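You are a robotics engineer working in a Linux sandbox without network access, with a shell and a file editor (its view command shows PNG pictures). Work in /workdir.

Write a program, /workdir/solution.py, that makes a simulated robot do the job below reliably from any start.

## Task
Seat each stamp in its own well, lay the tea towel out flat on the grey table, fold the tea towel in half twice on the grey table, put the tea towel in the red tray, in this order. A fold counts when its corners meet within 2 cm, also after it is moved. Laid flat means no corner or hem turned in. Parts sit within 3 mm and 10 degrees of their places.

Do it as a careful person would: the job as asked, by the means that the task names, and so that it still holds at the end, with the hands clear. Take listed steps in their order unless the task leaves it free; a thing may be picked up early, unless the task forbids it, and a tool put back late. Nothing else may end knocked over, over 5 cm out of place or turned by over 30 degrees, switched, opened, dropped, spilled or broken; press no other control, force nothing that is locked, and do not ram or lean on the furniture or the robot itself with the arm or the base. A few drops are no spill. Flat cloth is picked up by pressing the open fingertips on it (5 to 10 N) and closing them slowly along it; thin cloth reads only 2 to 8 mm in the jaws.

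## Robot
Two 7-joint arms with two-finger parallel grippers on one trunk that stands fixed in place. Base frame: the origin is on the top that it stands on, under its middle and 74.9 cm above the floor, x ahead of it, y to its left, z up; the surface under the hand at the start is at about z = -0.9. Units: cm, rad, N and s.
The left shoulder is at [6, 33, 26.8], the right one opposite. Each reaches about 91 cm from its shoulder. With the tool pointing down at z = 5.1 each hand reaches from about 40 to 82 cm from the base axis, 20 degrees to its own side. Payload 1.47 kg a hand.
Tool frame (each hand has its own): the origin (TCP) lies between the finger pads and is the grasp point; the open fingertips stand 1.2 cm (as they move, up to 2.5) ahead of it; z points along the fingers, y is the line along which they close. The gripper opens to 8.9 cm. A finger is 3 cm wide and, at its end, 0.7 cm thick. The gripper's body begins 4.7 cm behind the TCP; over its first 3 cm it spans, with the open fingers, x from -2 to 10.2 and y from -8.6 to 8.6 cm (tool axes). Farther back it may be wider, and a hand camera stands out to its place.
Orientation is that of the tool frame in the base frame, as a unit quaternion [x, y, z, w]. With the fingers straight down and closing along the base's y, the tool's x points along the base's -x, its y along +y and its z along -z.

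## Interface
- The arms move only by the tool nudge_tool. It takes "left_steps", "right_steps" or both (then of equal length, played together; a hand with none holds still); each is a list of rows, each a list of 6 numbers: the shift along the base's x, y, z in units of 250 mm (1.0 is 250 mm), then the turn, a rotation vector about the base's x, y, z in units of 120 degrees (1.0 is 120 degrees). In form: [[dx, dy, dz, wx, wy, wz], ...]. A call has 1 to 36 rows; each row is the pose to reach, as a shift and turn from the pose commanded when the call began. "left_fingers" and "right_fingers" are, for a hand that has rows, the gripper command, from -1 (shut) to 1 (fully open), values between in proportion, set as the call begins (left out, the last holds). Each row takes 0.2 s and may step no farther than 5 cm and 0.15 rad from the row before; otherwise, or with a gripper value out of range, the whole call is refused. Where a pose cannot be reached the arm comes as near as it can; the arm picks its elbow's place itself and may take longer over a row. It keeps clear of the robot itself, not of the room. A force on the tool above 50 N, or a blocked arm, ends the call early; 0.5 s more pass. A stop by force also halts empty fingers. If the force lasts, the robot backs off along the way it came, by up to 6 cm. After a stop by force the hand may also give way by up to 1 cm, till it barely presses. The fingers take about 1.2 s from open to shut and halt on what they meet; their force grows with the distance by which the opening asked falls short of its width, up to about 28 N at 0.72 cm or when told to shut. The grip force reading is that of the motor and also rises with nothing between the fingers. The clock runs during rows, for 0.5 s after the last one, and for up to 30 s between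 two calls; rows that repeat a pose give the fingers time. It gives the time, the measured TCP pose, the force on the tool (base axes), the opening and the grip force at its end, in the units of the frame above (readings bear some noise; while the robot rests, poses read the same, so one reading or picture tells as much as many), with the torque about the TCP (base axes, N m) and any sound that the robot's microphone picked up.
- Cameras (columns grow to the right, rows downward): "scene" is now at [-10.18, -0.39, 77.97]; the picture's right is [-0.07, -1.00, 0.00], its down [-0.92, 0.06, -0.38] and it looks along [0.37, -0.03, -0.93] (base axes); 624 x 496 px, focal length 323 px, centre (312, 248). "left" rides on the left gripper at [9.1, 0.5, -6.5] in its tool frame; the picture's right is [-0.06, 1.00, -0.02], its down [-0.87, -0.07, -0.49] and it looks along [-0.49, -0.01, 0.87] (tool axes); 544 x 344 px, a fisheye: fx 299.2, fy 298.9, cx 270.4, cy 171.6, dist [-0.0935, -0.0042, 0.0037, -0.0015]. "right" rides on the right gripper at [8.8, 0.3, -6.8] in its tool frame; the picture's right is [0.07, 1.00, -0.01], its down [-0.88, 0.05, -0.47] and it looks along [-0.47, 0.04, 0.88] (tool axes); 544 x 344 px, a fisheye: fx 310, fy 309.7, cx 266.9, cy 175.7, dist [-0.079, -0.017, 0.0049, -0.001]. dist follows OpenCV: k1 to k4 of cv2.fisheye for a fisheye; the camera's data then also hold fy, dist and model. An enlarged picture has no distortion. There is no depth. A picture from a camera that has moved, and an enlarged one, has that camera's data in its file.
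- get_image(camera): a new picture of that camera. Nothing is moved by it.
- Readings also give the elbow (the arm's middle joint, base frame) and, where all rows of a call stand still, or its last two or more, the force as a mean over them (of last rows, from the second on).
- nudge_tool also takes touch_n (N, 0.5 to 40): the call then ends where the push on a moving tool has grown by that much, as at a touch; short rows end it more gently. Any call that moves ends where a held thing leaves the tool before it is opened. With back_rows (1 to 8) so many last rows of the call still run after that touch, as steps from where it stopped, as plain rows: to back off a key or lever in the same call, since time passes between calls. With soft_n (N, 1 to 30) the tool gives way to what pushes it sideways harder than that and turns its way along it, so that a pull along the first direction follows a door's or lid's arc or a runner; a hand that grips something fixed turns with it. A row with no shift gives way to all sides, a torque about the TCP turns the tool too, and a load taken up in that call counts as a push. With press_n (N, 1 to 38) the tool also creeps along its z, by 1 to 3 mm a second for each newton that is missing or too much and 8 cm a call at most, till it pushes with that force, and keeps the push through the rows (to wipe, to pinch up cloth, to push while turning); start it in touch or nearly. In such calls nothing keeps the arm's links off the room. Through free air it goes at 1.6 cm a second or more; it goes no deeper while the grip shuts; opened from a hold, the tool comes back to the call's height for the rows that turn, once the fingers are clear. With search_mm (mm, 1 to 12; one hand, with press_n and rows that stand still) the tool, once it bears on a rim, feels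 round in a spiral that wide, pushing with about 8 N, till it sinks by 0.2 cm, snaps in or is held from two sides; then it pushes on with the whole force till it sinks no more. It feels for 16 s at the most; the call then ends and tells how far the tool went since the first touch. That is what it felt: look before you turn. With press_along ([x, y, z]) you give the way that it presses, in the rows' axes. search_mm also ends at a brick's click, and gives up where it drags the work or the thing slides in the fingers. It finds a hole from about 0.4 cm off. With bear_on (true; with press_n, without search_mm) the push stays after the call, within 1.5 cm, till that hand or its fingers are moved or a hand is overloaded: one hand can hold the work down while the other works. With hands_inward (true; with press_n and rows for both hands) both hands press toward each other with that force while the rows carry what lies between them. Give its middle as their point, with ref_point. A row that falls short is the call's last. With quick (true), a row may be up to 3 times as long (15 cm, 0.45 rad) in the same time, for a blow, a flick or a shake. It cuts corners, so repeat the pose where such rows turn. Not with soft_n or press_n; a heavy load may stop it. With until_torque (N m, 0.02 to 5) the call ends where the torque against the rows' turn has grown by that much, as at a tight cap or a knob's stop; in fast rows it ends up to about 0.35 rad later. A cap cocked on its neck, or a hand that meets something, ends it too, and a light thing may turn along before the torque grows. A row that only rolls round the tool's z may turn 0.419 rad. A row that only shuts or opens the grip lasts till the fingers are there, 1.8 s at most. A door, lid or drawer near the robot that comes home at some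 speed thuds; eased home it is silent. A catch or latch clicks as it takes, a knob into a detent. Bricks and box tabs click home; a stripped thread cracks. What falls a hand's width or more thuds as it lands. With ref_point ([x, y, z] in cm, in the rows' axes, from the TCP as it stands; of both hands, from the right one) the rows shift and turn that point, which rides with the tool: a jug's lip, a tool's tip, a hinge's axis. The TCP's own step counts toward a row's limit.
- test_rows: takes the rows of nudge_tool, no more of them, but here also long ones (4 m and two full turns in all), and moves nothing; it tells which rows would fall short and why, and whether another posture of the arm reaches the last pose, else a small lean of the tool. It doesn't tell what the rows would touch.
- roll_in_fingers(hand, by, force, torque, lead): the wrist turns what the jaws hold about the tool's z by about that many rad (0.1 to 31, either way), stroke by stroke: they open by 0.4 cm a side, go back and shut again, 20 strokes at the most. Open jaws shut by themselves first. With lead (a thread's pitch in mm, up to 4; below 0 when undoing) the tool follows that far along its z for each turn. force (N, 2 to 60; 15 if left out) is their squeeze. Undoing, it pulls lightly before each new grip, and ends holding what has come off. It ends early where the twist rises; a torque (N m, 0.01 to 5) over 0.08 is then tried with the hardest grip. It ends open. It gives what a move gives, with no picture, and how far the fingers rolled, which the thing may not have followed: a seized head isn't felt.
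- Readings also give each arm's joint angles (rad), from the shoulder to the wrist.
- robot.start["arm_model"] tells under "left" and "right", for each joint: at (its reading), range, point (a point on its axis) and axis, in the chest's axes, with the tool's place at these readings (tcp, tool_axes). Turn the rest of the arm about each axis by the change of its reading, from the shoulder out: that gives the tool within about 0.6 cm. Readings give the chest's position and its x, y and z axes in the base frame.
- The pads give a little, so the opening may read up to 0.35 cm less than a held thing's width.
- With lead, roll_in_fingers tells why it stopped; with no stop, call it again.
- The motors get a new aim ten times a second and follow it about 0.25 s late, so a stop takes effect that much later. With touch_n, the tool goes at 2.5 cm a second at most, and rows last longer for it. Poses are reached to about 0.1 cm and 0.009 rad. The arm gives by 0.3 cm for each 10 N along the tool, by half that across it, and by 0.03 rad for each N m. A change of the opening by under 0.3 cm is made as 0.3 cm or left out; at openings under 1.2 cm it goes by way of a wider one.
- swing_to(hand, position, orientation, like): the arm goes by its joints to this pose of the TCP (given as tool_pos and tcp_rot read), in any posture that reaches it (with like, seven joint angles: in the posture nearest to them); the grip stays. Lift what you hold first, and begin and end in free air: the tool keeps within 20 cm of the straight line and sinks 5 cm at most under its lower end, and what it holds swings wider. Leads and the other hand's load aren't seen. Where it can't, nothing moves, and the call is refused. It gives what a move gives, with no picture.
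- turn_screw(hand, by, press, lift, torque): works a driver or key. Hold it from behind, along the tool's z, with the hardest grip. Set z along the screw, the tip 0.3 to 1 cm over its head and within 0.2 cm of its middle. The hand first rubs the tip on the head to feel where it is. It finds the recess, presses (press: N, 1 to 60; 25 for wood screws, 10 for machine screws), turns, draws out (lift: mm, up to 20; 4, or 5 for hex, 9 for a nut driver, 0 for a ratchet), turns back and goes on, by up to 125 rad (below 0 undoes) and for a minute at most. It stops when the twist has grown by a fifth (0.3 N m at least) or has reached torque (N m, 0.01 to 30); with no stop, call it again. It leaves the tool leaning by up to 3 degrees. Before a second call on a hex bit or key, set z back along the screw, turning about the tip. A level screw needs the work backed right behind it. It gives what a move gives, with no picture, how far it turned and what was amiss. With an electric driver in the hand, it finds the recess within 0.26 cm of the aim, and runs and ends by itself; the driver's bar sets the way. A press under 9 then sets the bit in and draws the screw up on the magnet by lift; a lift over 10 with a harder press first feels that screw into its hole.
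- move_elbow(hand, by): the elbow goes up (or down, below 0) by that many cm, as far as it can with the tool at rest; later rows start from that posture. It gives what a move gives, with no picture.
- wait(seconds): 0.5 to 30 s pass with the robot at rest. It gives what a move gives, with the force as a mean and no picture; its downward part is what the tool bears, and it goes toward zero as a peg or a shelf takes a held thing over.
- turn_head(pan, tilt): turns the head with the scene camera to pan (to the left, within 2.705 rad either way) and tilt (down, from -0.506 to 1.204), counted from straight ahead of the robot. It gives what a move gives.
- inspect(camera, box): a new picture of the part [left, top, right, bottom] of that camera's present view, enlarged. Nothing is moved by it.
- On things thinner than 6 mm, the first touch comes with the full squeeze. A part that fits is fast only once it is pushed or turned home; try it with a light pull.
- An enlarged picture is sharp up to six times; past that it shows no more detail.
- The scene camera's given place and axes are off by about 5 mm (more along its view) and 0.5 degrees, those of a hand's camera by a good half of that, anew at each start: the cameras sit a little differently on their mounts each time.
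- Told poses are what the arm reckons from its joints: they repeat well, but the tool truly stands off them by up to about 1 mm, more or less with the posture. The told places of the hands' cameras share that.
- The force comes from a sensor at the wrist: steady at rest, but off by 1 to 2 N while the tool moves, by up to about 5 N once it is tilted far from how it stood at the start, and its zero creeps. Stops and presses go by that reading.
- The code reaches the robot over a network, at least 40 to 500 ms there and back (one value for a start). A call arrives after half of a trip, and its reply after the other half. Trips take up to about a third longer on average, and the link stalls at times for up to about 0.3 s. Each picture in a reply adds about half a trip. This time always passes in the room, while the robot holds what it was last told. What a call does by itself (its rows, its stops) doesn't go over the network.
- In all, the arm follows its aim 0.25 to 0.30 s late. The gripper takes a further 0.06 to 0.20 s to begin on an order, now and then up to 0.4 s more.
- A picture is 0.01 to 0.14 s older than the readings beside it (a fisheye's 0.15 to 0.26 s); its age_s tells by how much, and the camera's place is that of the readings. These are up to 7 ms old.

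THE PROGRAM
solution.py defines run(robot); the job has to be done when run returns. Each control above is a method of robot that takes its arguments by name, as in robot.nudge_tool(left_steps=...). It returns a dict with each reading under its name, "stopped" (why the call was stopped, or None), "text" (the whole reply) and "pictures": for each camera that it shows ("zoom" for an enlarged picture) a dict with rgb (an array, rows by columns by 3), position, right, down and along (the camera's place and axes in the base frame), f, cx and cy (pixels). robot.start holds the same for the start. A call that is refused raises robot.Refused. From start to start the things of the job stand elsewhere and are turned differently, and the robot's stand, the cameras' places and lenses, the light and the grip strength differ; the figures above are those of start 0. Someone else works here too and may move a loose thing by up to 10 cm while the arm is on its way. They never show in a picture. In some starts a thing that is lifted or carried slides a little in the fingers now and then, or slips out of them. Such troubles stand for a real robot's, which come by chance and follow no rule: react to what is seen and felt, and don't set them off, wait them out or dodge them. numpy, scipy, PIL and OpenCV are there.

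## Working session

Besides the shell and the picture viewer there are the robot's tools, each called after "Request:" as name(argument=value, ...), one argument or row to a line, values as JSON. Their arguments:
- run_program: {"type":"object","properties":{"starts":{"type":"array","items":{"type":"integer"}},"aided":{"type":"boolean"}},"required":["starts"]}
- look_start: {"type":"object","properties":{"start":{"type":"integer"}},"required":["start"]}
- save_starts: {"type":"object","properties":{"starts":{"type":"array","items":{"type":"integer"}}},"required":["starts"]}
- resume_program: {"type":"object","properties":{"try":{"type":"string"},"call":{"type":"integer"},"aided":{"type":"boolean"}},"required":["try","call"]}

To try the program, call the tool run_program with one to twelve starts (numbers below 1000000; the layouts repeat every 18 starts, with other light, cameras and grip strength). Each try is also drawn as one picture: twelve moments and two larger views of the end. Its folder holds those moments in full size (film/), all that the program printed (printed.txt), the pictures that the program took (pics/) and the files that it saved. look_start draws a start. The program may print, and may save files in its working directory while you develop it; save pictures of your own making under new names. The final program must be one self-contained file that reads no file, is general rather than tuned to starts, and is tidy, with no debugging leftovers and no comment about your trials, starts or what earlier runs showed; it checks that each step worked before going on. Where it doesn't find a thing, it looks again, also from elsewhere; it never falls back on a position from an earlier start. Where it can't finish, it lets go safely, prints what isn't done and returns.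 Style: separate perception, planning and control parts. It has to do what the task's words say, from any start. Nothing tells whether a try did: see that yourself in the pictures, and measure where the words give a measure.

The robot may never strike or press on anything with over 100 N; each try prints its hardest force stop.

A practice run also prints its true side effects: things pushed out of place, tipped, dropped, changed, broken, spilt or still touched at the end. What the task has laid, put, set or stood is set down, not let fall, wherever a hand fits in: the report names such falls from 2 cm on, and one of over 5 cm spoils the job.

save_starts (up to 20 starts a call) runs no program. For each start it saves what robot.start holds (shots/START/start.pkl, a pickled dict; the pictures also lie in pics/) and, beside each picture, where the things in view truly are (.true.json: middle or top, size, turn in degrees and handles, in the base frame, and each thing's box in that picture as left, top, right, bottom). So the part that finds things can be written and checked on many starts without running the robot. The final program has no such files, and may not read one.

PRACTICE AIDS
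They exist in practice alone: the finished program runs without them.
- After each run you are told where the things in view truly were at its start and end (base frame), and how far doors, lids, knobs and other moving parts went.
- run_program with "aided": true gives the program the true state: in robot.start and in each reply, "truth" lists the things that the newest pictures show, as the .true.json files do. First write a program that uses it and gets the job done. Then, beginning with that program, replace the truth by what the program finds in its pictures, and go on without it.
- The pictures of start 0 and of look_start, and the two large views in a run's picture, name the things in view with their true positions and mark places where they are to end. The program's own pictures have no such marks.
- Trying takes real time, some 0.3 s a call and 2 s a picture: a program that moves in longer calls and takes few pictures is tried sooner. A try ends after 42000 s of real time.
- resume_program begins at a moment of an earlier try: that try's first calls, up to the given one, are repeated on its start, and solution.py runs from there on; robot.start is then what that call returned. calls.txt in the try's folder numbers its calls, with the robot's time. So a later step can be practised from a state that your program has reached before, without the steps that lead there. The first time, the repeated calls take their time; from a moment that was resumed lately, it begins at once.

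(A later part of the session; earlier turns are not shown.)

View /workdir/out/m.png

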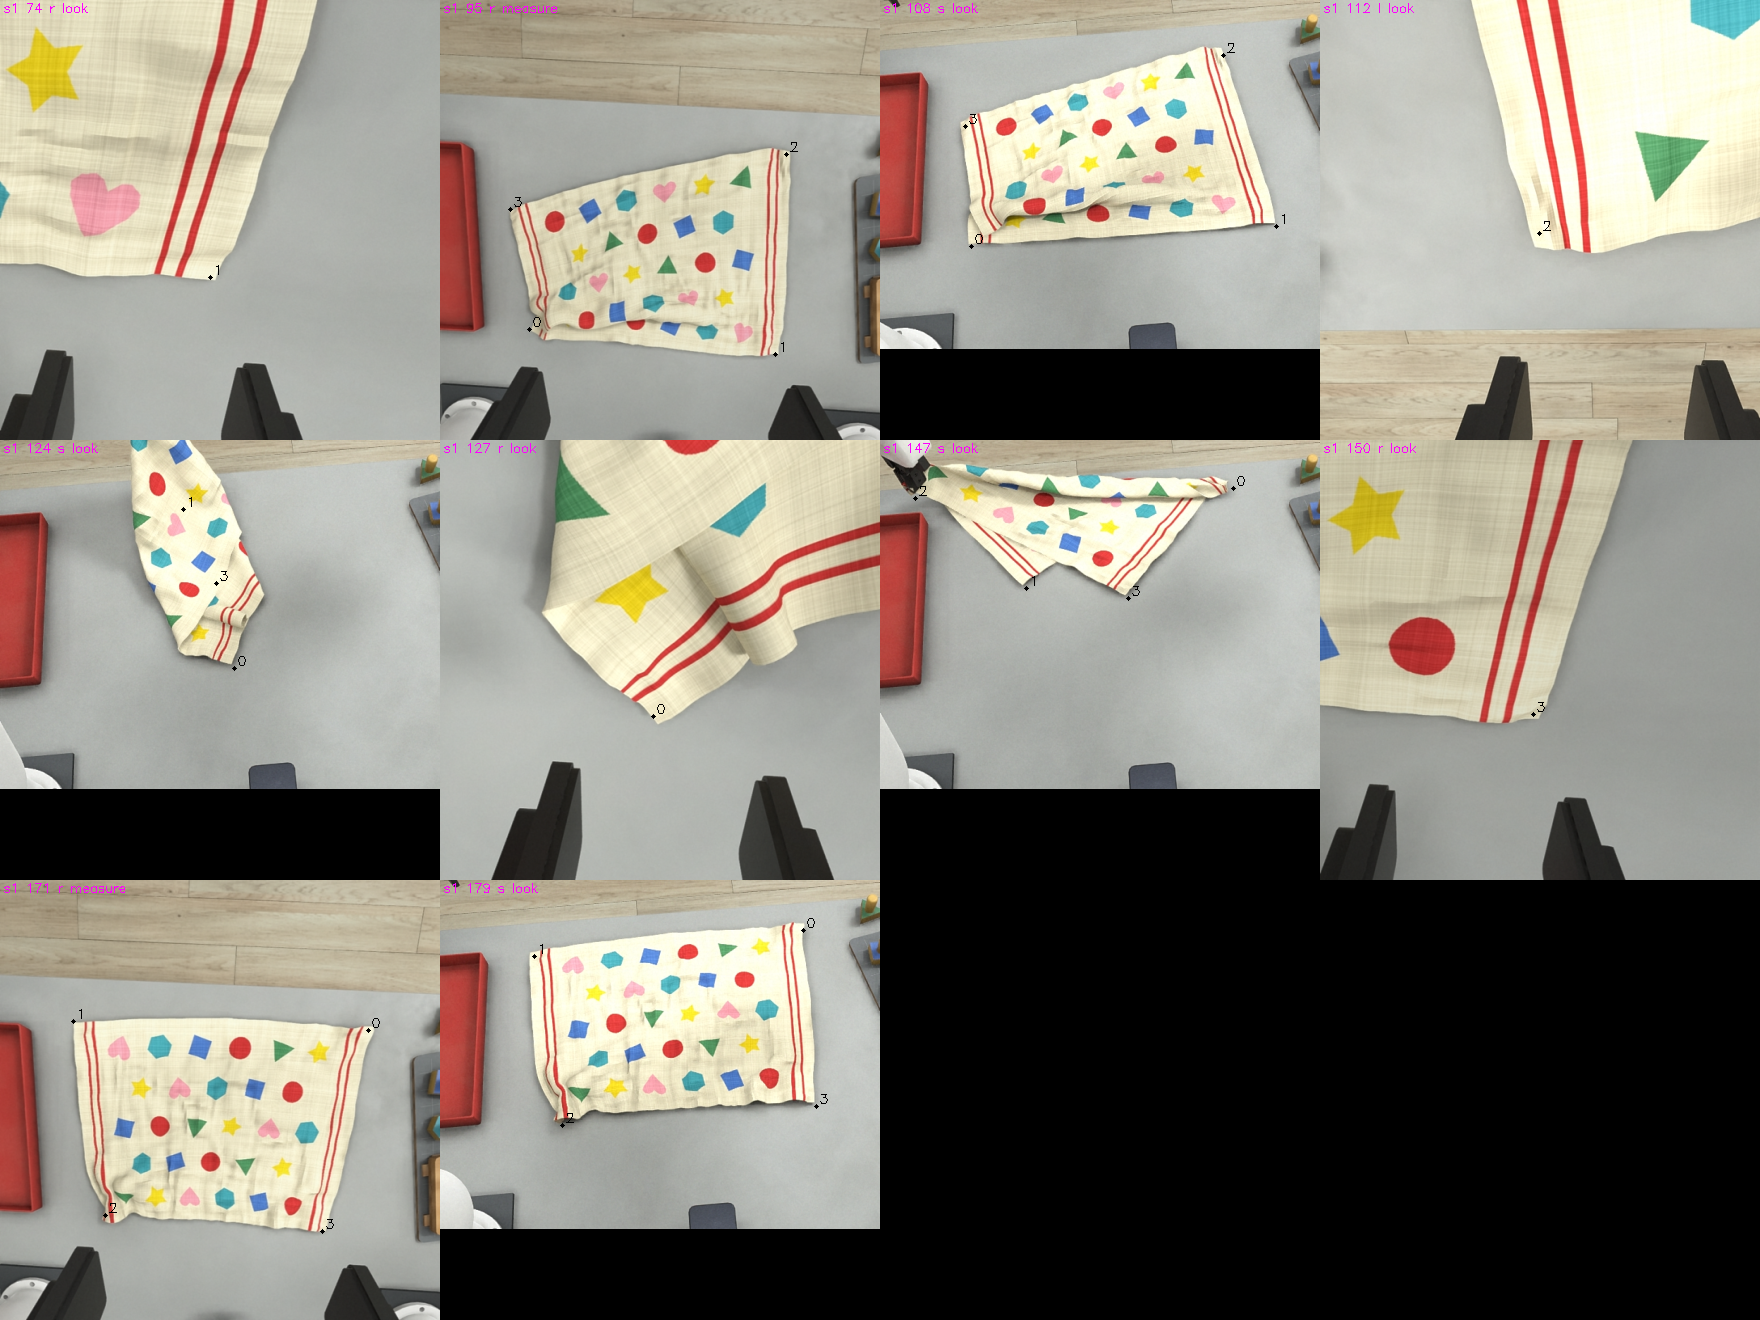

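```bash
cd /workdir && wc -l src/* dev/* && cat src/a_base.py
```

```text
   313 src/a_base.py
   246 src/b_see.py
   228 src/c_stamps.py
   147 src/d_towel.py
    75 src/f_plan.py
    55 src/g_plan.py
   218 src/h_job.py
   345 src/i_towel.py
     2 dev/b.sh
   108 dev/cloth.py
   114 dev/core.py
    54 dev/dbg.py
     8 dev/dm.py
    29 dev/e1.py
    43 dev/e10.py
    18 dev/e11.py
    25 dev/e12.py
    22 dev/e13.py
    30 dev/e14.py
    28 dev/e15.py
    26 dev/e2.py
    33 dev/e3.py
    21 dev/e4.py
    36 dev/e5.py
   155 dev/e6.py
   164 dev/e7.py
    14 dev/e8.py
   176 dev/e8lib.py
    13 dev/e9.py
    48 dev/ex.py
    27 dev/fit.py
    38 dev/ik.py
    11 dev/lib.py
    16 dev/mont.py
    19 dev/ov.py
    15 dev/rp.py
     3 dev/sl.sh
    13 dev/t1.py
    14 dev/t10.py
    18 dev/t11.py
    16 dev/t12.py
    11 dev/t13.py
    16 dev/t14.py
    16 dev/t2.py
    19 dev/t3.py
    10 dev/t4.py
    16 dev/t5.py
    13 dev/t6.py
    20 dev/t7.py
    19 dev/t8.py
    11 dev/t9.py
    12 dev/tab.py
    29 dev/vw.py
  3176 total
"""Seat the stamps, then lay out, fold twice and put away the tea towel.

Units are cm, rad and N in the robot's base frame. The file has four parts: geometry and
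control, perception, planning, and the steps of the job.
"""
from collections import namedtuple
from contextlib import suppress
from copy import copy

import cv2
import numpy as np
from scipy import ndimage as ndi
from scipy.optimize import least_squares, linear_sum_assignment
from scipy.spatial.transform import Rotation

HANDS = ("left", "right")
SIDE = {"left": 1, "right": -1}
OTHER = {"left": "right", "right": "left"}
SHOULDER = {"left": np.array([6.0, 33.0]), "right": np.array([6.0, -33.0])}
FULL_OPENING = 8.9
TIP = 2.55            # the nearly shut fingertips stand this far ahead of the TCP
ELBOW_RADIUS = 5.5
ELBOW_LIMIT = 3.13    # folded farther, the arm swings its elbow out by itself
UP = np.array([0.0, 0.0, 1.0])
# Balls that cover a hand with its camera: x, y, z in the tool frame, and the radius.
HAND_BALLS = np.array([[9, 0, -7, 3.5], [0, 3.5, -8, 4.5], [0, -3.5, -8, 4.5], [0, 0, -16, 5.5], [0, 0, -25, 5.5]])


class Setback(Exception):
    """A step did not work out; the caller looks again and retries or gives up."""


# ======================================================================================
# Geometry
# ======================================================================================

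def wrap(angle, period=2 * np.pi):
    return (angle + period / 2) % period - period / 2


def norm(v):
    return np.linalg.norm(v, axis=-1)


def unit(v):
    v = np.asarray(v, float)
    return v / np.maximum(norm(v), 1e-9)[..., None]


def cross(a, b):
    return a[..., 0] * b[..., 1] - a[..., 1] * b[..., 0]


def heading(v):
    return np.arctan2(v[1], v[0])


def direction(angle):
    return np.stack([np.cos(angle), np.sin(angle)], -1)


def turned(v, angle):
    c, s = np.cos(angle), np.sin(angle)
    return np.asarray(v, float) @ np.array([[c, s], [-s, c]])


def at(p, z):
    """The point or points p at the height z."""
    p = np.asarray(p, float)[..., :2]
    return np.concatenate([p, np.full(p.shape[:-1] + (1,), z)], -1)


def leaning(lean):
    """The rotation that swings a downward axis toward the level vector lean, by its length."""
    return Rotation.from_rotvec([lean[1], -lean[0], 0.0]).as_matrix()


def tool_axes(yaw, lean=(0.0, 0.0)):
    """Fingers down, the camera's side toward yaw, and then leant."""
    c, s = np.cos(yaw), np.sin(yaw)
    return leaning(lean) @ np.array([[c, s, 0.0], [s, -c, 0.0], [0.0, 0.0, -1.0]])


def yaw_and_lean(axes):
    z = axes[:, 2]
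    lean = unit(z[:2]) * np.arctan2(norm(z[:2]), -z[2])
    return heading(leaning(-lean) @ axes[:, 0]), lean


def azimuth(hand, p):
    return heading(np.asarray(p[:2]) - SHOULDER[hand])


def reach_lean(hand, p):
    """The lean that keeps the arm off its own base when near, and off its full length when far."""
    out = p[..., :2] - SHOULDER[hand]
    nearest = np.interp(p[..., 2], (5, 17), (24, 30))
    farthest = 7.6 + np.sqrt(62.5 ** 2 - np.minimum(p[..., 2] - 2, 58) ** 2)
    return unit(out) * (norm(out) - np.clip(norm(out), nearest, farthest))[..., None] / 24


class Line(namedtuple("Line", "point normal")):
    """A line on the table, with the side that counts as positive."""

    def distance(self, points):
        return (np.asarray(points)[..., :2] - self.point) @ self.normal

    def x_at(self, y):
        return self.point[0] - (y - self.point[1]) * self.normal[1] / self.normal[0]


# ======================================================================================
# Control
# ======================================================================================

Pose = namedtuple("Pose", "position yaw lean", defaults=(None, (0.0, 0.0)))


def exact_pose(hand, position, axes):
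    """The pose that gives the tool just these axes, whatever lean its reach would add."""
    yaw, lean = yaw_and_lean(axes)
    return Pose(position, yaw, lean - reach_lean(hand, position))


class Linkage:
    """One arm's joints, to foresee where its elbow goes."""

    def __init__(self, model, chest):
        self.model = {key: np.array(model[key], float) for key in ("at", "point", "axis", "tcp", "tool_axes")}
        self.chest = np.array(chest, float)

    def _pose(self, joints):
        """The tool's position and axes, the Jacobian (m and rad) and the elbow."""
        model, turn, origin, points, axes = self.model, np.eye(3), self.chest, [], []
        turns = Rotation.from_rotvec(model["axis"] * (joints - model["at"])[:, None]).as_matrix()
        for point, axis, own in zip(model["point"], model["axis"], turns):
            points.append(origin + turn @ point)
            axes.append(turn @ axis)
            origin, turn = origin + turn @ (point - own @ point), turn @ own
        tcp = origin + turn @ model["tcp"]
        jacobian = np.c_[np.cross(axes, tcp - np.array(points)) / 100, axes].T
        return tcp, turn @ model["tool_axes"].T, jacobian, points[3]

    def follow(self, joints, rows, free=1.0):
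        """The joints and the elbow at each row, as the free joints make the least moves."""
        postures, elbows = [], []
        for position, axes in rows:
            for share in (0.5, 1.0, 1.0):
                tcp, now, jacobian, elbow = self._pose(joints)
                jacobian = jacobian * free
                error = np.r_[(position - tcp) / 100, Rotation.from_matrix(axes @ now.T).as_rotvec()]
                move = jacobian.T @ np.linalg.solve(jacobian @ jacobian.T + 1e-4 * np.eye(6), error)
                joints = joints + share * move / max(1.0, norm(move) / 0.6)
            postures.append(joints)
            elbows.append(elbow)
        return np.array(postures), np.array(elbows)

    def swivelled(self, joints, row, twist):
        """The posture for the same pose of the tool in which the third joint reads twist."""
        q = joints
        guess = np.array([q[0] + q[2] - twist, q[1] * np.cos(q[2]), twist, q[3], 0.0, q[5], q[6] + q[4] * np.cos(q[5])])
        return self.follow(guess, [row] * 3, np.arange(7) != 2)[0][-1]


class Arms:
    """Moves the hands through lists of poses and keeps the newest readings."""

    def __init__(self, robot):
        self.robot = robot
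        self.readings = robot.start
        self.linkages = {hand: Linkage(robot.start["arm_model"][hand], robot.start["chest position"])
                         for hand in HANDS}
        self.wall = None      # the line behind the robot that the elbows keep clear of
        self.gripping = set()

    def call(self, name, **arguments):
        try:
            reply = getattr(self.robot, name)(**arguments)
        except self.robot.Refused as refusal:
            raise Setback(str(refusal)) from refusal
        if "left_tool_pos" in reply:
            self.readings = reply
        return reply

    def position(self, hand):
        return np.array(self.readings[hand + "_tool_pos"], float)

    def axes(self, hand):
        return Rotation.from_quat(self.readings[hand + "_tcp_rot"]).as_matrix()

    def yaw(self, hand):
        return yaw_and_lean(self.axes(hand))[0]

    def joints(self, hand):
        return np.array(self.readings[hand + "_joint angles"], float)

    def opening(self, hand):
        return self.readings[hand + "_grip_width"]

    def squeeze(self, hand):
        return self.readings[hand + "_grasp_force"]

    def force(self, hand):
        return np.array(self.readings[hand + "_wrist_force"], float)

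    def span(self):
        return norm(self.position("left") - self.position("right"))

    def _state(self, hand):
        """Position, lean and yaw in one vector; the yaw counts the turns of the wrist."""
        p = self.position(hand)
        yaw, lean = yaw_and_lean(self.axes(hand))
        wound = azimuth(hand, p) + SIDE[hand] * self.joints(hand)[6]
        return np.r_[p, lean - reach_lean(hand, p), wound + wrap(yaw - wound)]

    def _rows(self, routes, step):
        """Cut routes into short rows; the hands pass their poses at the same time."""
        rows = {hand: [self._state(hand)] for hand in routes}
        for poses in zip(*routes.values()):
            legs, effort, shares = {}, np.full(40, 1e-6), np.linspace(0, 1, 41)
            for hand, pose in zip(routes, poses):
                last, ahead = rows[hand][-1], azimuth(hand, pose.position)
                yaw = last[5] if pose.yaw is None else ahead + wrap(pose.yaw - ahead)
                legs[hand] = np.r_[pose.position, pose.lean, yaw] - last
                fine = last + np.outer(shares, legs[hand])
                fine[:, 3:5] += reach_lean(hand, fine)
                steps = np.diff(fine, axis=0)
                effort = np.max([effort, norm(steps[:, :3]) / step, norm(steps[:, 3:]) / 0.13], 0)
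            effort = np.r_[0, np.cumsum(effort)]
            shares = np.interp(np.linspace(0, effort[-1], 2 + int(effort[-1]))[1:], effort, shares)
            for hand, leg in legs.items():
                rows[hand] += list(rows[hand][-1] + np.outer(shares, leg))
        return {hand: [(r[:3], tool_axes(r[5], r[3:5] + reach_lean(hand, r))) for r in rows[hand]] for hand in rows}

    def _mind_elbow(self, hand, rows):
        """Change the arm's posture first if it has drifted or would bring the elbow near the wall."""
        linkage, joints = self.linkages[hand], self.joints(hand)
        enough = min(ELBOW_RADIUS + 3, self.wall.distance(self.readings[hand + "_elbow"]) - 0.7)

        def room(start):
            postures, elbows = linkage.follow(start, rows[1:])
            if postures[:, 3].max() > max(ELBOW_LIMIT, joints[3] + 0.01):
                return 0.0
            return min(self.wall.distance(elbows).min(), ELBOW_RADIUS + 3)

        present = room(joints)
        drifted = abs(joints[2]) > 0.7 and hand not in self.gripping and self.position(hand)[2] > 10
        if present >= enough and not drifted:
            return
        postures = [linkage.swivelled(joints, rows[0], twist) for twist in (0.0, -0.5, 0.5)]
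        rooms = [room(posture) for posture in postures]
        if max(rooms + [present]) < min(enough, ELBOW_RADIUS + 1.5):
            raise Setback(f"the {hand} elbow has no room")
        if max(rooms) >= present + (0.0 if drifted else 0.5):
            self.call("swing_to", hand=hand, position=self.position(hand).tolist(),
                      orientation=list(self.readings[hand + "_tcp_rot"]), like=postures[np.argmax(rooms)].tolist())

    def _mind_hands(self, rows):
        """Refuse rows that bring the two hands together."""
        left, right = (np.array([p + HAND_BALLS[:, :3] @ axes.T
                                 for p, axes in rows.get(hand, [(self.position(hand), self.axes(hand))])])
                       for hand in HANDS)
        gaps = (norm(left[:, :, None] - right[:, None]) - HAND_BALLS[:, 3:] - HAND_BALLS[:, 3]).min((1, 2))
        if gaps.min() < min(1.5, gaps[0] - 0.2):
            raise Setback("the hands would meet")

    def move(self, routes, step=4.5, opening=None, **options):
        """Take each hand through its pose or poses. Tells whether a touch ended the move."""
        routes = {hand: [r] if isinstance(r, Pose) else r for hand, r in routes.items()}
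        rows = self._rows(routes, step)
        self._mind_hands(rows)
        for hand in rows if self.wall else ():
            self._mind_elbow(hand, rows[hand])
        while any(len(r) > 1 for r in rows.values()):
            steps = {hand: np.array([np.r_[(p - r[0][0]) / 25,
                                           Rotation.from_matrix(m @ r[0][1].T).as_rotvec() / np.radians(120)]
                                     for p, m in r[1:37]]) for hand, r in rows.items()}
            count = min(np.argmax(np.r_[norm(s[:, 3:]) > 0.98, True]) for s in steps.values())
            stopped = self._nudge({hand: s[:count] for hand, s in steps.items()}, opening, options)
            if not stopped:
                rows = {hand: r[count:] for hand, r in rows.items()}
            elif "left the tool" in stopped and not self.gripping & set(routes):
                return self.move(routes, step, opening, **options)
            elif "touch_n" in options and "left the tool" not in stopped and "blocked" not in stopped:
                return True
            else:
                raise Setback(stopped)
        return False

    def go(self, hand, position, yaw=None, lean=(0.0, 0.0), **options):
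        return self.move({hand: Pose(position, yaw, lean)}, **options)

    def shifted(self, hand, offset):
        """The hand's present pose, moved by an offset."""
        state = self._state(hand)
        return Pose(state[:3] + offset, None, state[3:5])

    def shift(self, hands, offset, **options):
        return self.move({hand: self.shifted(hand, offset) for hand in hands}, **options)

    def stay(self, hands, opening=None, rows=1, **options):
        """Keep the hands where they are, while the fingers move or the tools press."""
        self._nudge({hand: np.zeros((rows, 6)) for hand in hands}, opening, options)

    def _nudge(self, steps, opening, options):
        arguments = {hand + "_steps": s.tolist() for hand, s in steps.items()}
        if opening is not None:
            command = float(np.clip(2 * opening / FULL_OPENING - 1, -1, 1))
            arguments.update({hand + "_fingers": command for hand in steps})
            self.gripping = self.gripping | set(steps) if opening == 0 else self.gripping - set(steps)
        return self.call("nudge_tool", **arguments, **options)["stopped"]
```

```bash
cd /workdir && cat src/b_see.py
```

```text
# ======================================================================================
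# Perception: cameras
# ======================================================================================

class View:
    """A picture with its camera, a pinhole or a fisheye."""

    def __init__(self, picture):
        self.rgb = np.asarray(picture["rgb"])
        self.position = np.array(picture["position"], float)
        self.axes = np.array([picture["right"], picture["down"], picture["along"]], float)
        self.focal = np.array([picture["f"], picture.get("fy", picture["f"])], float)
        self.centre = np.array([picture["cx"], picture["cy"]], float)
        self.dist = picture["dist"] if picture.get("model") == "fisheye" else None

    def corrected(self, error):
        """The same picture from a camera shifted and turned by error, in its own axes."""
        view = copy(self)
        view.position = self.position + error[:3] @ self.axes
        view.axes = Rotation.from_rotvec(error[3:]).as_matrix() @ self.axes
        return view

    def project(self, points):
        q = (np.asarray(points, float) - self.position) @ self.axes.T
        if self.dist is None:
            return q[..., :2] / np.maximum(q[..., 2:], 1e-3) * self.focal + self.centre
        angle = np.arctan2(norm(q[..., :2]), q[..., 2])
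        bent = angle * (1 + sum(k * np.minimum(angle, 1.2) ** (2 * i + 2) for i, k in enumerate(self.dist)))
        return unit(q[..., :2]) * bent[..., None] * self.focal + self.centre

    def shows(self, points, margin=2):
        pixels = self.project(points)
        return ((pixels > margin) & (pixels < np.array(self.rgb.shape[1::-1]) - 1 - margin)).all(-1)

    def slide(self, points, z):
        """Where the lines of sight through the points meet the height z."""
        sight = np.asarray(points, float) - self.position
        return self.position + sight * (z - self.position[2]) / sight[..., 2:]


class Cameras:
    """Takes enlarged pictures of places given in the base frame."""

    def __init__(self, arms):
        self.arms = arms
        self.whole = {}
        self.errors = {}      # how each camera is off on its mount, once that is measured
        self.greys = {}       # the table's colour as each camera sees it
        for name in ("scene",) + HANDS:
            view = self.whole[name] = View(arms.call("get_image", camera=name)["pictures"][name])
            if name in HANDS:
                view.position = (view.position - arms.position(name)) @ arms.axes(name)
                view.axes = view.axes @ arms.axes(name)

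    def look(self, name, centre, reach):
        """A picture of all within reach (one figure, or one each for x and y) of centre."""
        self.arms.call("wait", seconds=0.5)       # pictures lag, so the arm must have settled
        points = centre + at(direction(np.linspace(0, 2 * np.pi, 17)) * reach, 0.0)
        if name in HANDS:
            points = (points - self.arms.position(name)) @ self.arms.axes(name)
        whole = self.whole[name]
        pixels, size = whole.project(points), np.array(whole.rgb.shape[1::-1])
        low = np.clip(pixels.min(0), 0, size - 40)
        high = np.clip(pixels.max(0), low + 40, size)
        box = [int(v) for v in (*low, *high)]
        view = View(self.arms.call("inspect", camera=name, box=box)["pictures"]["zoom"])
        return view.corrected(self.errors.get(name, np.zeros(6)))

    def plan(self, name, centre, reach, cell):
        """The same as a plan. Wide views renew the table's colour, close ones rely on it."""
        plan = Plan(self.look(name, centre, reach), centre, reach, cell, self.greys.get(name), cell > 0.06)
        self.greys.setdefault(name, plan.grey)
        return plan


class Plan:
    """A picture laid onto a level plane: rows run along x, columns along y.

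    yellow and red are colour ratios counted from the table's grey, so that shade and the
    camera's cast drop out.
    """

    def __init__(self, view, centre, reach, cell, grey=None, renew=True):
        self.view, self.cell, self.z = view, cell, centre[2]
        self.low, high = centre[:2] - reach, centre[:2] + reach
        ticks = [np.arange(self.low[i], high[i], cell) for i in (0, 1)]
        self.xy = np.stack(np.meshgrid(*ticks, indexing="ij"), -1)
        points = at(self.xy, self.z)
        pixels = view.project(points).astype(np.float32)
        smooth = cv2.GaussianBlur(view.rgb.astype(np.float32), (0, 0), 0.6)
        self.rgb = cv2.remap(smooth, pixels[..., 0], pixels[..., 1], cv2.INTER_LINEAR)
        self.light = self.rgb.max(-1)
        self.shown = view.shows(points)
        self.seen = self.shown & (self.light > 45)
        yellow, red = chroma(self.rgb)
        self.grey = self._commonest_grey(yellow, red, grey) if renew or grey is None else grey
        self.yellow, self.red = yellow - self.grey[0], red - self.grey[1]

    def _commonest_grey(self, yellow, red, expected):
        pale = self.seen & (np.abs(yellow) < 0.4) & (np.abs(red) < 0.25) & (self.light < 250)
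        if expected is not None:
            pale &= np.abs(yellow - expected[0]) < 0.022
        if pale.sum() < 200:
            return expected or (0.0, 0.0)
        counts, edges = np.histogram(yellow[pale], 160, (-0.4, 0.4))
        peak = edges[ndi.gaussian_filter1d(counts.astype(float), 1).argmax()] + 0.0025
        near = pale & (np.abs(yellow - peak) < 0.015)
        return np.median(yellow[near]), np.median(red[near])

    def sample(self, image, points):
        index = (np.asarray(points)[..., :2] - self.low) / self.cell
        values = ndi.map_coordinates(image.astype(np.float32), index.reshape(-1, 2).T, order=1)
        return values.reshape(index.shape[:-1])

    def grown(self, mask, by):
        """The mask widened by that many cm, or narrowed if below 0."""
        if by < 0:
            return ~self.grown(~mask, -by)
        away = cv2.distanceTransform((~mask).astype(np.uint8), cv2.DIST_L2, 5)
        return away <= max(1.0, by / self.cell)

    def opened(self, mask, by):
        return self.grown(self.grown(mask, -by), by)

    def closed(self, mask, by):
        return self.grown(self.grown(mask, by), -by)

    def area(self, mask):
        return mask.sum() * self.cell ** 2

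    def outline(self, mask, spacing=0.1):
        """The anticlockwise outline of the mask's largest part."""
        contours = cv2.findContours(mask.astype(np.uint8), cv2.RETR_EXTERNAL, cv2.CHAIN_APPROX_NONE)[0]
        line = max(contours, key=cv2.contourArea)[:, 0, ::-1] * self.cell + self.low
        line = ndi.gaussian_filter1d(line, 1.0, axis=0, mode="wrap")
        return resampled(line if cross(line, np.roll(line, -1, 0)).sum() > 0 else line[::-1], spacing)

    def parts(self, mask, least, most=np.inf):
        """The mask's connected parts whose area lies between these bounds."""
        labels = ndi.label(mask)[0]
        areas = np.bincount(labels.ravel()) * self.cell ** 2
        return [labels == i for i in range(1, len(areas)) if least < areas[i] < most]

    def blurred(self, image, by):
        return cv2.GaussianBlur(image.astype(np.float32), (0, 0), by / self.cell)


def chroma(rgb):
    log = np.log(rgb + 4.0)
    return (log[..., 0] + log[..., 1]) / 2 - log[..., 2], log[..., 0] - log[..., 1]


def resampled(loop, spacing):
    loop = np.vstack([loop, loop[:1]])
    along = np.r_[0, np.cumsum(norm(np.diff(loop, axis=0)))]
    ticks = np.arange(0, along[-1], spacing)
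    return np.c_[np.interp(ticks, along, loop[:, 0]), np.interp(ticks, along, loop[:, 1])]


def largest(mask, weight=None):
    labels, count = ndi.label(mask)
    if count == 0:
        return mask
    return labels == 1 + np.argmax(ndi.sum(mask if weight is None else weight, labels, range(1, count + 1)))


def hull(mask):
    if not mask.any():
        return mask
    corners = cv2.convexHull(np.argwhere(mask)[:, ::-1].astype(np.int32))
    return cv2.fillConvexPoly(np.zeros(mask.shape, np.uint8), corners, 1) > 0


class Box(namedtuple("Box", "centre size yaw")):
    """A level rectangle; size[0] is its extent along yaw."""

    @classmethod
    def around(cls, points):
        """The least one around the points, with its yaw within 45 degrees of x."""
        centre, size, degrees = cv2.minAreaRect(np.asarray(points, np.float32))
        swapped = round(degrees / 90) % 2
        return cls(np.array(centre), np.array(size[::-1] if swapped else size),
                   np.radians(degrees - 90 * round(degrees / 90)))

    def point(self, ahead, left):
        """The point at those fractions (-1 to 1) of the half extents."""
        return self.centre + turned(self.size / 2 * (ahead, left), self.yaw)

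    def lengthwise(self, about):
        """The same rectangle, with its yaw along its long side and as near as can be to about."""
        yaw = self.yaw + (np.pi / 2 if self.size[1] > self.size[0] else 0.0)
        return Box(self.centre, np.sort(self.size)[::-1], about + wrap(yaw - about, np.pi))

    def corners(self):
        return np.array([self.point(*f) for f in ((1, 1), (-1, 1), (-1, -1), (1, -1))])

    def depth(self, points):
        """How far the points lie inside."""
        return (self.size / 2 - np.abs(turned(np.asarray(points)[..., :2] - self.centre, -self.yaw))).min(-1)

    def edge(self, ahead):
        """The far (1) or near (-1) edge, with the inside as its positive side."""
        return Line(self.point(ahead, 0), -ahead * direction(self.yaw))


# ======================================================================================
# Perception: table and tray
# ======================================================================================

TABLE_DEPTH = 79.0
TRAY_HEIGHT = 2.9


def bare_table(plan):
    grey = plan.seen & (np.abs(plan.yellow) < 0.03) & (np.abs(plan.red) < 0.04)
    return largest(plan.opened(plan.closed(grey, plan.cell), 0.6))


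def find_table(plan):
    """The table's top, from its far edge and its ends."""
    bare = bare_table(plan)
    rim = plan.xy[bare & (np.cumsum(bare[::-1], 0)[::-1] == 1)]
    yaws = np.arange(-0.3, 0.3, 0.002)
    depths = direction(yaws) @ rim.T
    middles = np.median(depths, 1)
    best = np.exp(-((depths - middles[:, None]) / 0.4) ** 2).sum(1).argmax()
    right, left = np.percentile(turned(plan.xy[bare], -yaws[best])[:, 1], (0.1, 99.9))
    centre = turned((middles[best] - TABLE_DEPTH / 2, (left + right) / 2), yaws[best])
    return Box(centre, np.array([TABLE_DEPTH, left - right]), yaws[best])


def tray_mask(plan):
    broad = plan.opened(plan.red > 0.45, 3.0)
    return plan.grown(broad, 1.6) & (plan.red > 0.3)


def find_tray(plan):
    """The tray's outline, or None: where both its floor and its rim can be."""
    red = largest(tray_mask(plan))
    red &= plan.sample(red, plan.view.slide(at(plan.xy, plan.z + TRAY_HEIGHT), plan.z)) > 0.5
    if plan.area(red) < 300:
        return None
    box = Box.around(plan.xy[red])
    return box if 19.5 < box.size.min() < 28 and 25 < box.size.max() < 34 else None
```

```bash
cd /workdir && cat src/d_towel.py src/f_plan.py src/g_plan.py
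```

```text
# ======================================================================================
# Perception: the towel
# ======================================================================================

TOWEL_LENGTH, TOWEL_WIDTH = 43.0, 31.0


def towel_mask(plan, allowed):
    """The cream cloth with its coloured print, told from the grey by tint and brightness."""
    allowed = allowed & plan.seen
    cream = plan.opened(allowed & (plan.yellow > 0.04) & (plan.yellow < 0.25) & (np.abs(plan.red) < 0.1), 0.4)
    if not cream.any():
        return cream
    tint = np.hypot(np.where(plan.yellow > 0, plan.yellow, 0.4 * plan.yellow), 0.6 * plan.red)
    bright = np.log(plan.rgb.mean(-1) + 4)
    bare = plan.closed(allowed & (tint < 0.025) & (plan.light < 248), plan.cell) & ~plan.grown(cream, 2.5)

    def spread(image):
        small = cv2.resize(image.astype(np.float32), None, fx=plan.cell, fy=plan.cell, interpolation=cv2.INTER_AREA)
        return cv2.GaussianBlur(small, (0, 0), 5)

    usual = bright[bare].mean() if bare.any() else bright.max()
    ground = cv2.resize((spread(bright * bare) + 1e-4 * usual) / (spread(bare) + 1e-4), bright.shape[::-1])
    score = tint / 0.045 + np.clip((bright - ground - 0.04) / 0.12, -0.3, 0.75) + 0.5 * (plan.light > 250)
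    mask = plan.closed(plan.opened(allowed & (score > 1), plan.cell), 0.25)
    return ndi.binary_fill_holes(largest(mask, cream))


class Corner(namedtuple("Corner", "tip short long score")):
    """A point of the towel's outline, the ways along its two hems, and how true a corner it is."""

    @property
    def true(self):
        return self.score > 0.75

    @property
    def outward(self):
        return -unit(self.short + self.long)

    @property
    def hand(self):
        """The hand on whose side it lies once its long hem is the one nearest to the robot."""
        return "left" if cross(self.short, self.long) < 0 else "right"


def stripe_score(plan, tip, short, long):
    """Likeness (up to 1) to the two red stripes that run beside a short hem."""
    depth, along = np.arange(0.4, 4.4, 0.1), np.arange(0.4, 2.5, 0.3)[:, None]
    red = np.clip(plan.sample(plan.red, tip + short * along[..., None] + long * depth[:, None]), 0, 0.6)
    red, best = red - red.mean(), 0.0
    for shift in np.arange(-0.4, 0.41, 0.1):
        for scale in (0.85, 0.93, 1.0):
            for slope in (-0.2, -0.1, 0.0, 0.1, 0.2):
                x = (depth - shift - slope * (along - 0.8)) / scale
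                model = np.exp(-((x - 1.95) / 0.27) ** 2) + np.exp(-((x - 3.12) / 0.27) ** 2)
                best = max(best, (model * red).mean() / model.std() / (red.std() + 0.01))
    return best


def find_corners(plan, outline):
    ahead, behind = np.roll(outline, -30, 0) - outline, np.roll(outline, 30, 0) - outline
    angle = np.arctan2(cross(ahead, behind), (ahead * behind).sum(1)) % (2 * np.pi)
    angle = ndi.uniform_filter1d(angle, 11, mode="wrap")
    corners = []
    for i in np.flatnonzero((angle == ndi.minimum_filter1d(angle, 41, mode="wrap")) & (angle < 2.35)):
        tip, hems = outline[i], []
        for way in (1, -1):
            points = outline[(i + way * np.arange(11, 42)) % len(outline)]
            middle = points.mean(0)
            along = np.linalg.svd(points - middle)[2][0]
            hems.append((middle, along * np.sign(along @ (middle - tip))))
        sharp = meeting(*hems, tip)
        tip = sharp if norm(sharp - tip) < 2 else tip
        either = [Corner(tip, a, b, stripe_score(plan, tip, a, b)) for (_, a), (_, b) in (hems, hems[::-1])]
        corners.append(max(either, key=lambda c: c.score))
    return corners


def seen_again(corner, plan, outline):
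    """The corner as a closer picture shows it, or None if the towel is no longer there."""
    near = [seen for seen in find_corners(plan, outline)
            if norm(seen.tip - corner.tip) < 3.5 and seen.outward @ corner.outward > 0.6]
    if near:
        seen = max(near, key=lambda seen: seen.score - 0.1 * norm(seen.tip - corner.tip))
        hems = (seen.short, seen.long) if seen.hand == corner.hand else (seen.long, seen.short)
        return Corner(seen.tip, *hems, corner.score)
    nearest = outline[norm(outline - corner.tip).argmin()]
    return corner._replace(tip=nearest) if norm(nearest - corner.tip) < 2.5 else None


class Sheet(namedtuple("Sheet", "corners gaps dent")):
    """The towel lying flat or folded.

    corners are where its straightened edges meet: far left, near left, near right, far right.
    gaps tell how far the cloth stays short of each, dent how far an edge strays from its line.
    """

    def point(self, ahead, left):
        """The point at those fractions (-1 to 1) of the way from the middle to the edges."""
        weights = [(1 + ahead * a) * (1 + left * b) / 4 for a, b in ((1, 1), (-1, 1), (-1, -1), (1, -1))]
        return weights @ self.corners

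    @property
    def sides(self):
        """The lengths of the left, near, right and far edge."""
        return norm(self.corners - np.roll(self.corners, -1, 0))

    def inside(self, corner):
        """The point at which the fingertips fit inside that corner."""
        here = self.corners[corner]
        return here + (2.2 + 0.5 * self.gaps[corner]) * unit(self.corners[[corner - 1, corner - 3]] - here).sum(0)

    @property
    def lacking(self):
        """By how much each edge is shorter than that of the flat towel."""
        return np.tile((TOWEL_WIDTH, TOWEL_LENGTH), 2) - self.sides

    @property
    def size(self):
        return self.sides.reshape(2, 2).mean(0)

    @property
    def skew(self):
        """By how much the diagonal from the far left corner is the longer one."""
        return norm(self.corners[0] - self.corners[2]) - norm(self.corners[1] - self.corners[3])


def fit_sheet(outline):
    corners = Box.around(outline).corners()
    for _ in range(2):
        marks = [norm(outline - corner).argmin() for corner in corners]
        lines, dent = [], 0.0
        for first, last in zip(marks, np.roll(marks, -1)):
            points = outline[(first + np.int32(np.linspace(0.1, 0.9, 100) * ((last - first) % len(outline)))) % len(outline)]
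            along, middle = cv2.fitLine(points.astype(np.float32), cv2.DIST_HUBER, 0.3, 0.01, 0.001).reshape(2, 2)
            lines.append((middle, along))
            dent = max(dent, np.abs(cross(points - middle, along)).max())
        corners = np.array([meeting(lines[i - 1], lines[i], corners[i]) for i in range(4)])
    return Sheet(corners, norm(outline - corners[:, None]).min(1), dent)


def meeting(one, other, otherwise):
    """Where two lines, each a point and a direction, cross if they do so clearly."""
    (p, u), (q, v) = one, other
    return p + u * cross(q - p, v) / cross(u, v) if abs(cross(u, v)) > 0.3 else otherwise


# ======================================================================================
# Planning
# ======================================================================================

CAMERA = np.array([9.0, 0.0, -6.7])       # about where a hand's camera sits in its tool frame
GRASP_HEIGHT = TIP + 0.55                 # of the TCP over a stamp's face


def viewpoint(hand, target, distance, slant, yaw=0.0, lean=(0.0, 0.0)):
    """The pose from which the hand's camera sees the target, slant rad off the fingers' direction."""
    sight = CAMERA + distance * np.array([-np.sin(slant), 0.0, np.cos(slant)])
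    position = target - tool_axes(yaw, lean) @ sight
    for _ in range(6):
        position = (position + target - tool_axes(yaw, lean + reach_lean(hand, position)) @ sight) / 2
    return Pose(position, yaw, lean)


def free_spot(plan, free, near, enough=6.0):
    """A point with free table all around it, close to near."""
    room = ndi.distance_transform_edt(np.pad(free, 1))[1:-1, 1:-1] * plan.cell
    room = np.minimum(room, enough) - 0.1 * norm(plan.xy - near)
    return plan.xy[np.unravel_index(room.argmax(), room.shape)]


class Hold(namedtuple("Hold", "hand offset axes")):
    """The tool's position and axes as seen from the face of the stamp that it holds."""

    def pose(self, face, rise=0.0):
        """The tool's pose that has the stamp at face, or so much above it."""
        return exact_pose(self.hand, face.centre + face.axes @ (self.offset + rise * UP), face.axes @ self.axes)

    def face(self, position, axes, scale):
        """Where the stamp is while the tool stands so."""
        own = axes @ self.axes.T
        return Face(position - own @ self.offset, *yaw_and_lean(own * (1, -1, -1)), scale, 0.0)


def plan_hold(hand, shape, stamp, goal):
    """A hold that turns the wrist least and leaves the arm room at both ends, and which like yaw counts."""
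    turn = wrap(goal.yaw - stamp.yaw, shape.period)
    yaw = turn - np.clip(turn, -1.9, 1.9)
    needs = []
    for face, own in ((goal, yaw), (stamp, yaw - turn)):
        wanted = reach_lean(hand, at(face.centre[:2] - 24 * face.lean, 9.0))
        needs.append(np.clip(wanted @ direction(own), -0.25, 0.25))
    lean = direction(yaw) * max(needs, key=abs)
    hold = Hold(hand, GRASP_HEIGHT * UP, goal.axes.T @ tool_axes(yaw, goal.lean + lean))
    return hold, stamp._replace(yaw=goal.yaw - turn)


def low_detour(start, goal, knobs):
    """The turning point of a short way that takes a stamp past all knobs, or None."""
    ticks = np.arange(-12, 12.1, 1.0)
    turns = (start + goal) / 2 + np.stack(np.meshgrid(ticks, ticks), -1).reshape(-1, 2)
    turns = turns[turns[:, 0] >= min(start[0], goal[0])]
    shares = np.linspace(0, 1, 30)[:, None, None]
    ways = np.concatenate([start + (turns - start) * shares, goal + (turns - goal) * shares])
    room = np.min([np.full(len(turns), 4.4)] + [norm(ways - knob).min(0) for knob in knobs], 0)
    best = np.argmax(room - 0.02 * (norm(turns - start) + norm(turns - goal)))
    return turns[best] if room[best] > 3.6 else None


def knobs_around(shape, stamps):
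    return [face.centre[:2] for other, face in stamps.items() if other is not shape]


def awkwardness(shape, stamps, wells, holder):
    """Ranks the stamps: first those that can be carried low, and near wells before the far ones hide them."""
    if shape not in wells:
        return 2, norm(stamps[shape].centre - holder.centre)
    hemmed_in = low_detour(stamps[shape].centre[:2], wells[shape].centre[:2], knobs_around(shape, stamps)) is None
    ahead, aside = (wells[shape].centre - holder.centre) @ holder.axes[:, :2]
    return int(hemmed_in), ahead + 0.3 * abs(aside)


def loose_end(outline, toward):
    """The end of the towel that lies farthest in that direction."""
    tip = outline[(outline @ toward).argmax()]
    inward = unit(outline[norm(outline - tip) < 6].mean(0) - tip)
    return Corner(tip, turned(inward, 0.7), turned(inward, -0.7), 0.0)


def first_corner(outline, corners, tried):
    """A free corner away from the place that was tried last, or else the nearest end of the heap."""
    return max((corner for corner in corners if corner.true), default=loose_end(outline, (-1, 0)),
               key=lambda corner: min(corner.score, 0.88) + 0.003 * norm(corner.tip - tried))


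def partner(corners, hand, held):
    """The free corner that shares its long hem with the one in the hand, or None."""
    fitting = [corner for corner in corners if corner.true and corner.hand != hand
               and 20 < norm(held[:2] - corner.tip) < TOWEL_LENGTH and unit(held[:2] - corner.tip) @ corner.long > 0.6]
    return max(fitting, key=lambda corner: corner.score, default=None)


def corner_grip(corner):
    """Where to pinch and with what yaw: at a true corner the fingers close along the long hem."""
    if not corner.true:
        return corner.tip - 3.3 * corner.outward, heading(-corner.outward)
    inward = turned(corner.long, SIDE[corner.hand] * np.pi / 2)
    return corner.tip + 3.1 * corner.long + 1.7 * inward, heading(inward)


def hem_strokes(sheet):
    """For each hem that is not straight yet: the corners for the left and the right hand, and how far to pull."""
    hems = ((1, 0), (1, 2), (3, 2), (0, 3))
    return [(*hems[i], 0.5 + sheet.lacking[i] / 2) for i in np.argsort(sheet.lacking) if sheet.lacking[i] > 1.0]


def squaring_strokes(sheet):
    """The pull along the shorter diagonal, if the towel lies askew."""
    diagonal = (1, 3) if sheet.skew > 0 else (0, 2)
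    return [(*diagonal, 0.4 + 0.32 * abs(sheet.skew))] if abs(sheet.skew) > 0.9 else []


def lies_flat(sheet):
    """Its edges are straight and in proportion, and the cloth fills all four corners."""
    scale = sheet.size[1] / TOWEL_LENGTH
    misfit = np.abs(sheet.sides - scale * np.tile((TOWEL_WIDTH, TOWEL_LENGTH), 2)).max()
    return 0.93 < scale < 1.1 and misfit < 1.8 and sheet.gaps.max() < 1.3 and sheet.dent < 1.5


def mirror_line(these, those):
    """The middle and the heading of the fold that brings these corners nearest to those, on its right."""
    middle = (these.mean(0) + those.mean(0)) / 2
    product = (((these - middle) @ (1, 1j)) * ((those - middle) @ (1, 1j))).sum()
    rough = heading(those.mean(0) - these.mean(0)) + np.pi / 2
    return middle, rough + wrap(np.angle(product) / 2 - rough, np.pi)
```

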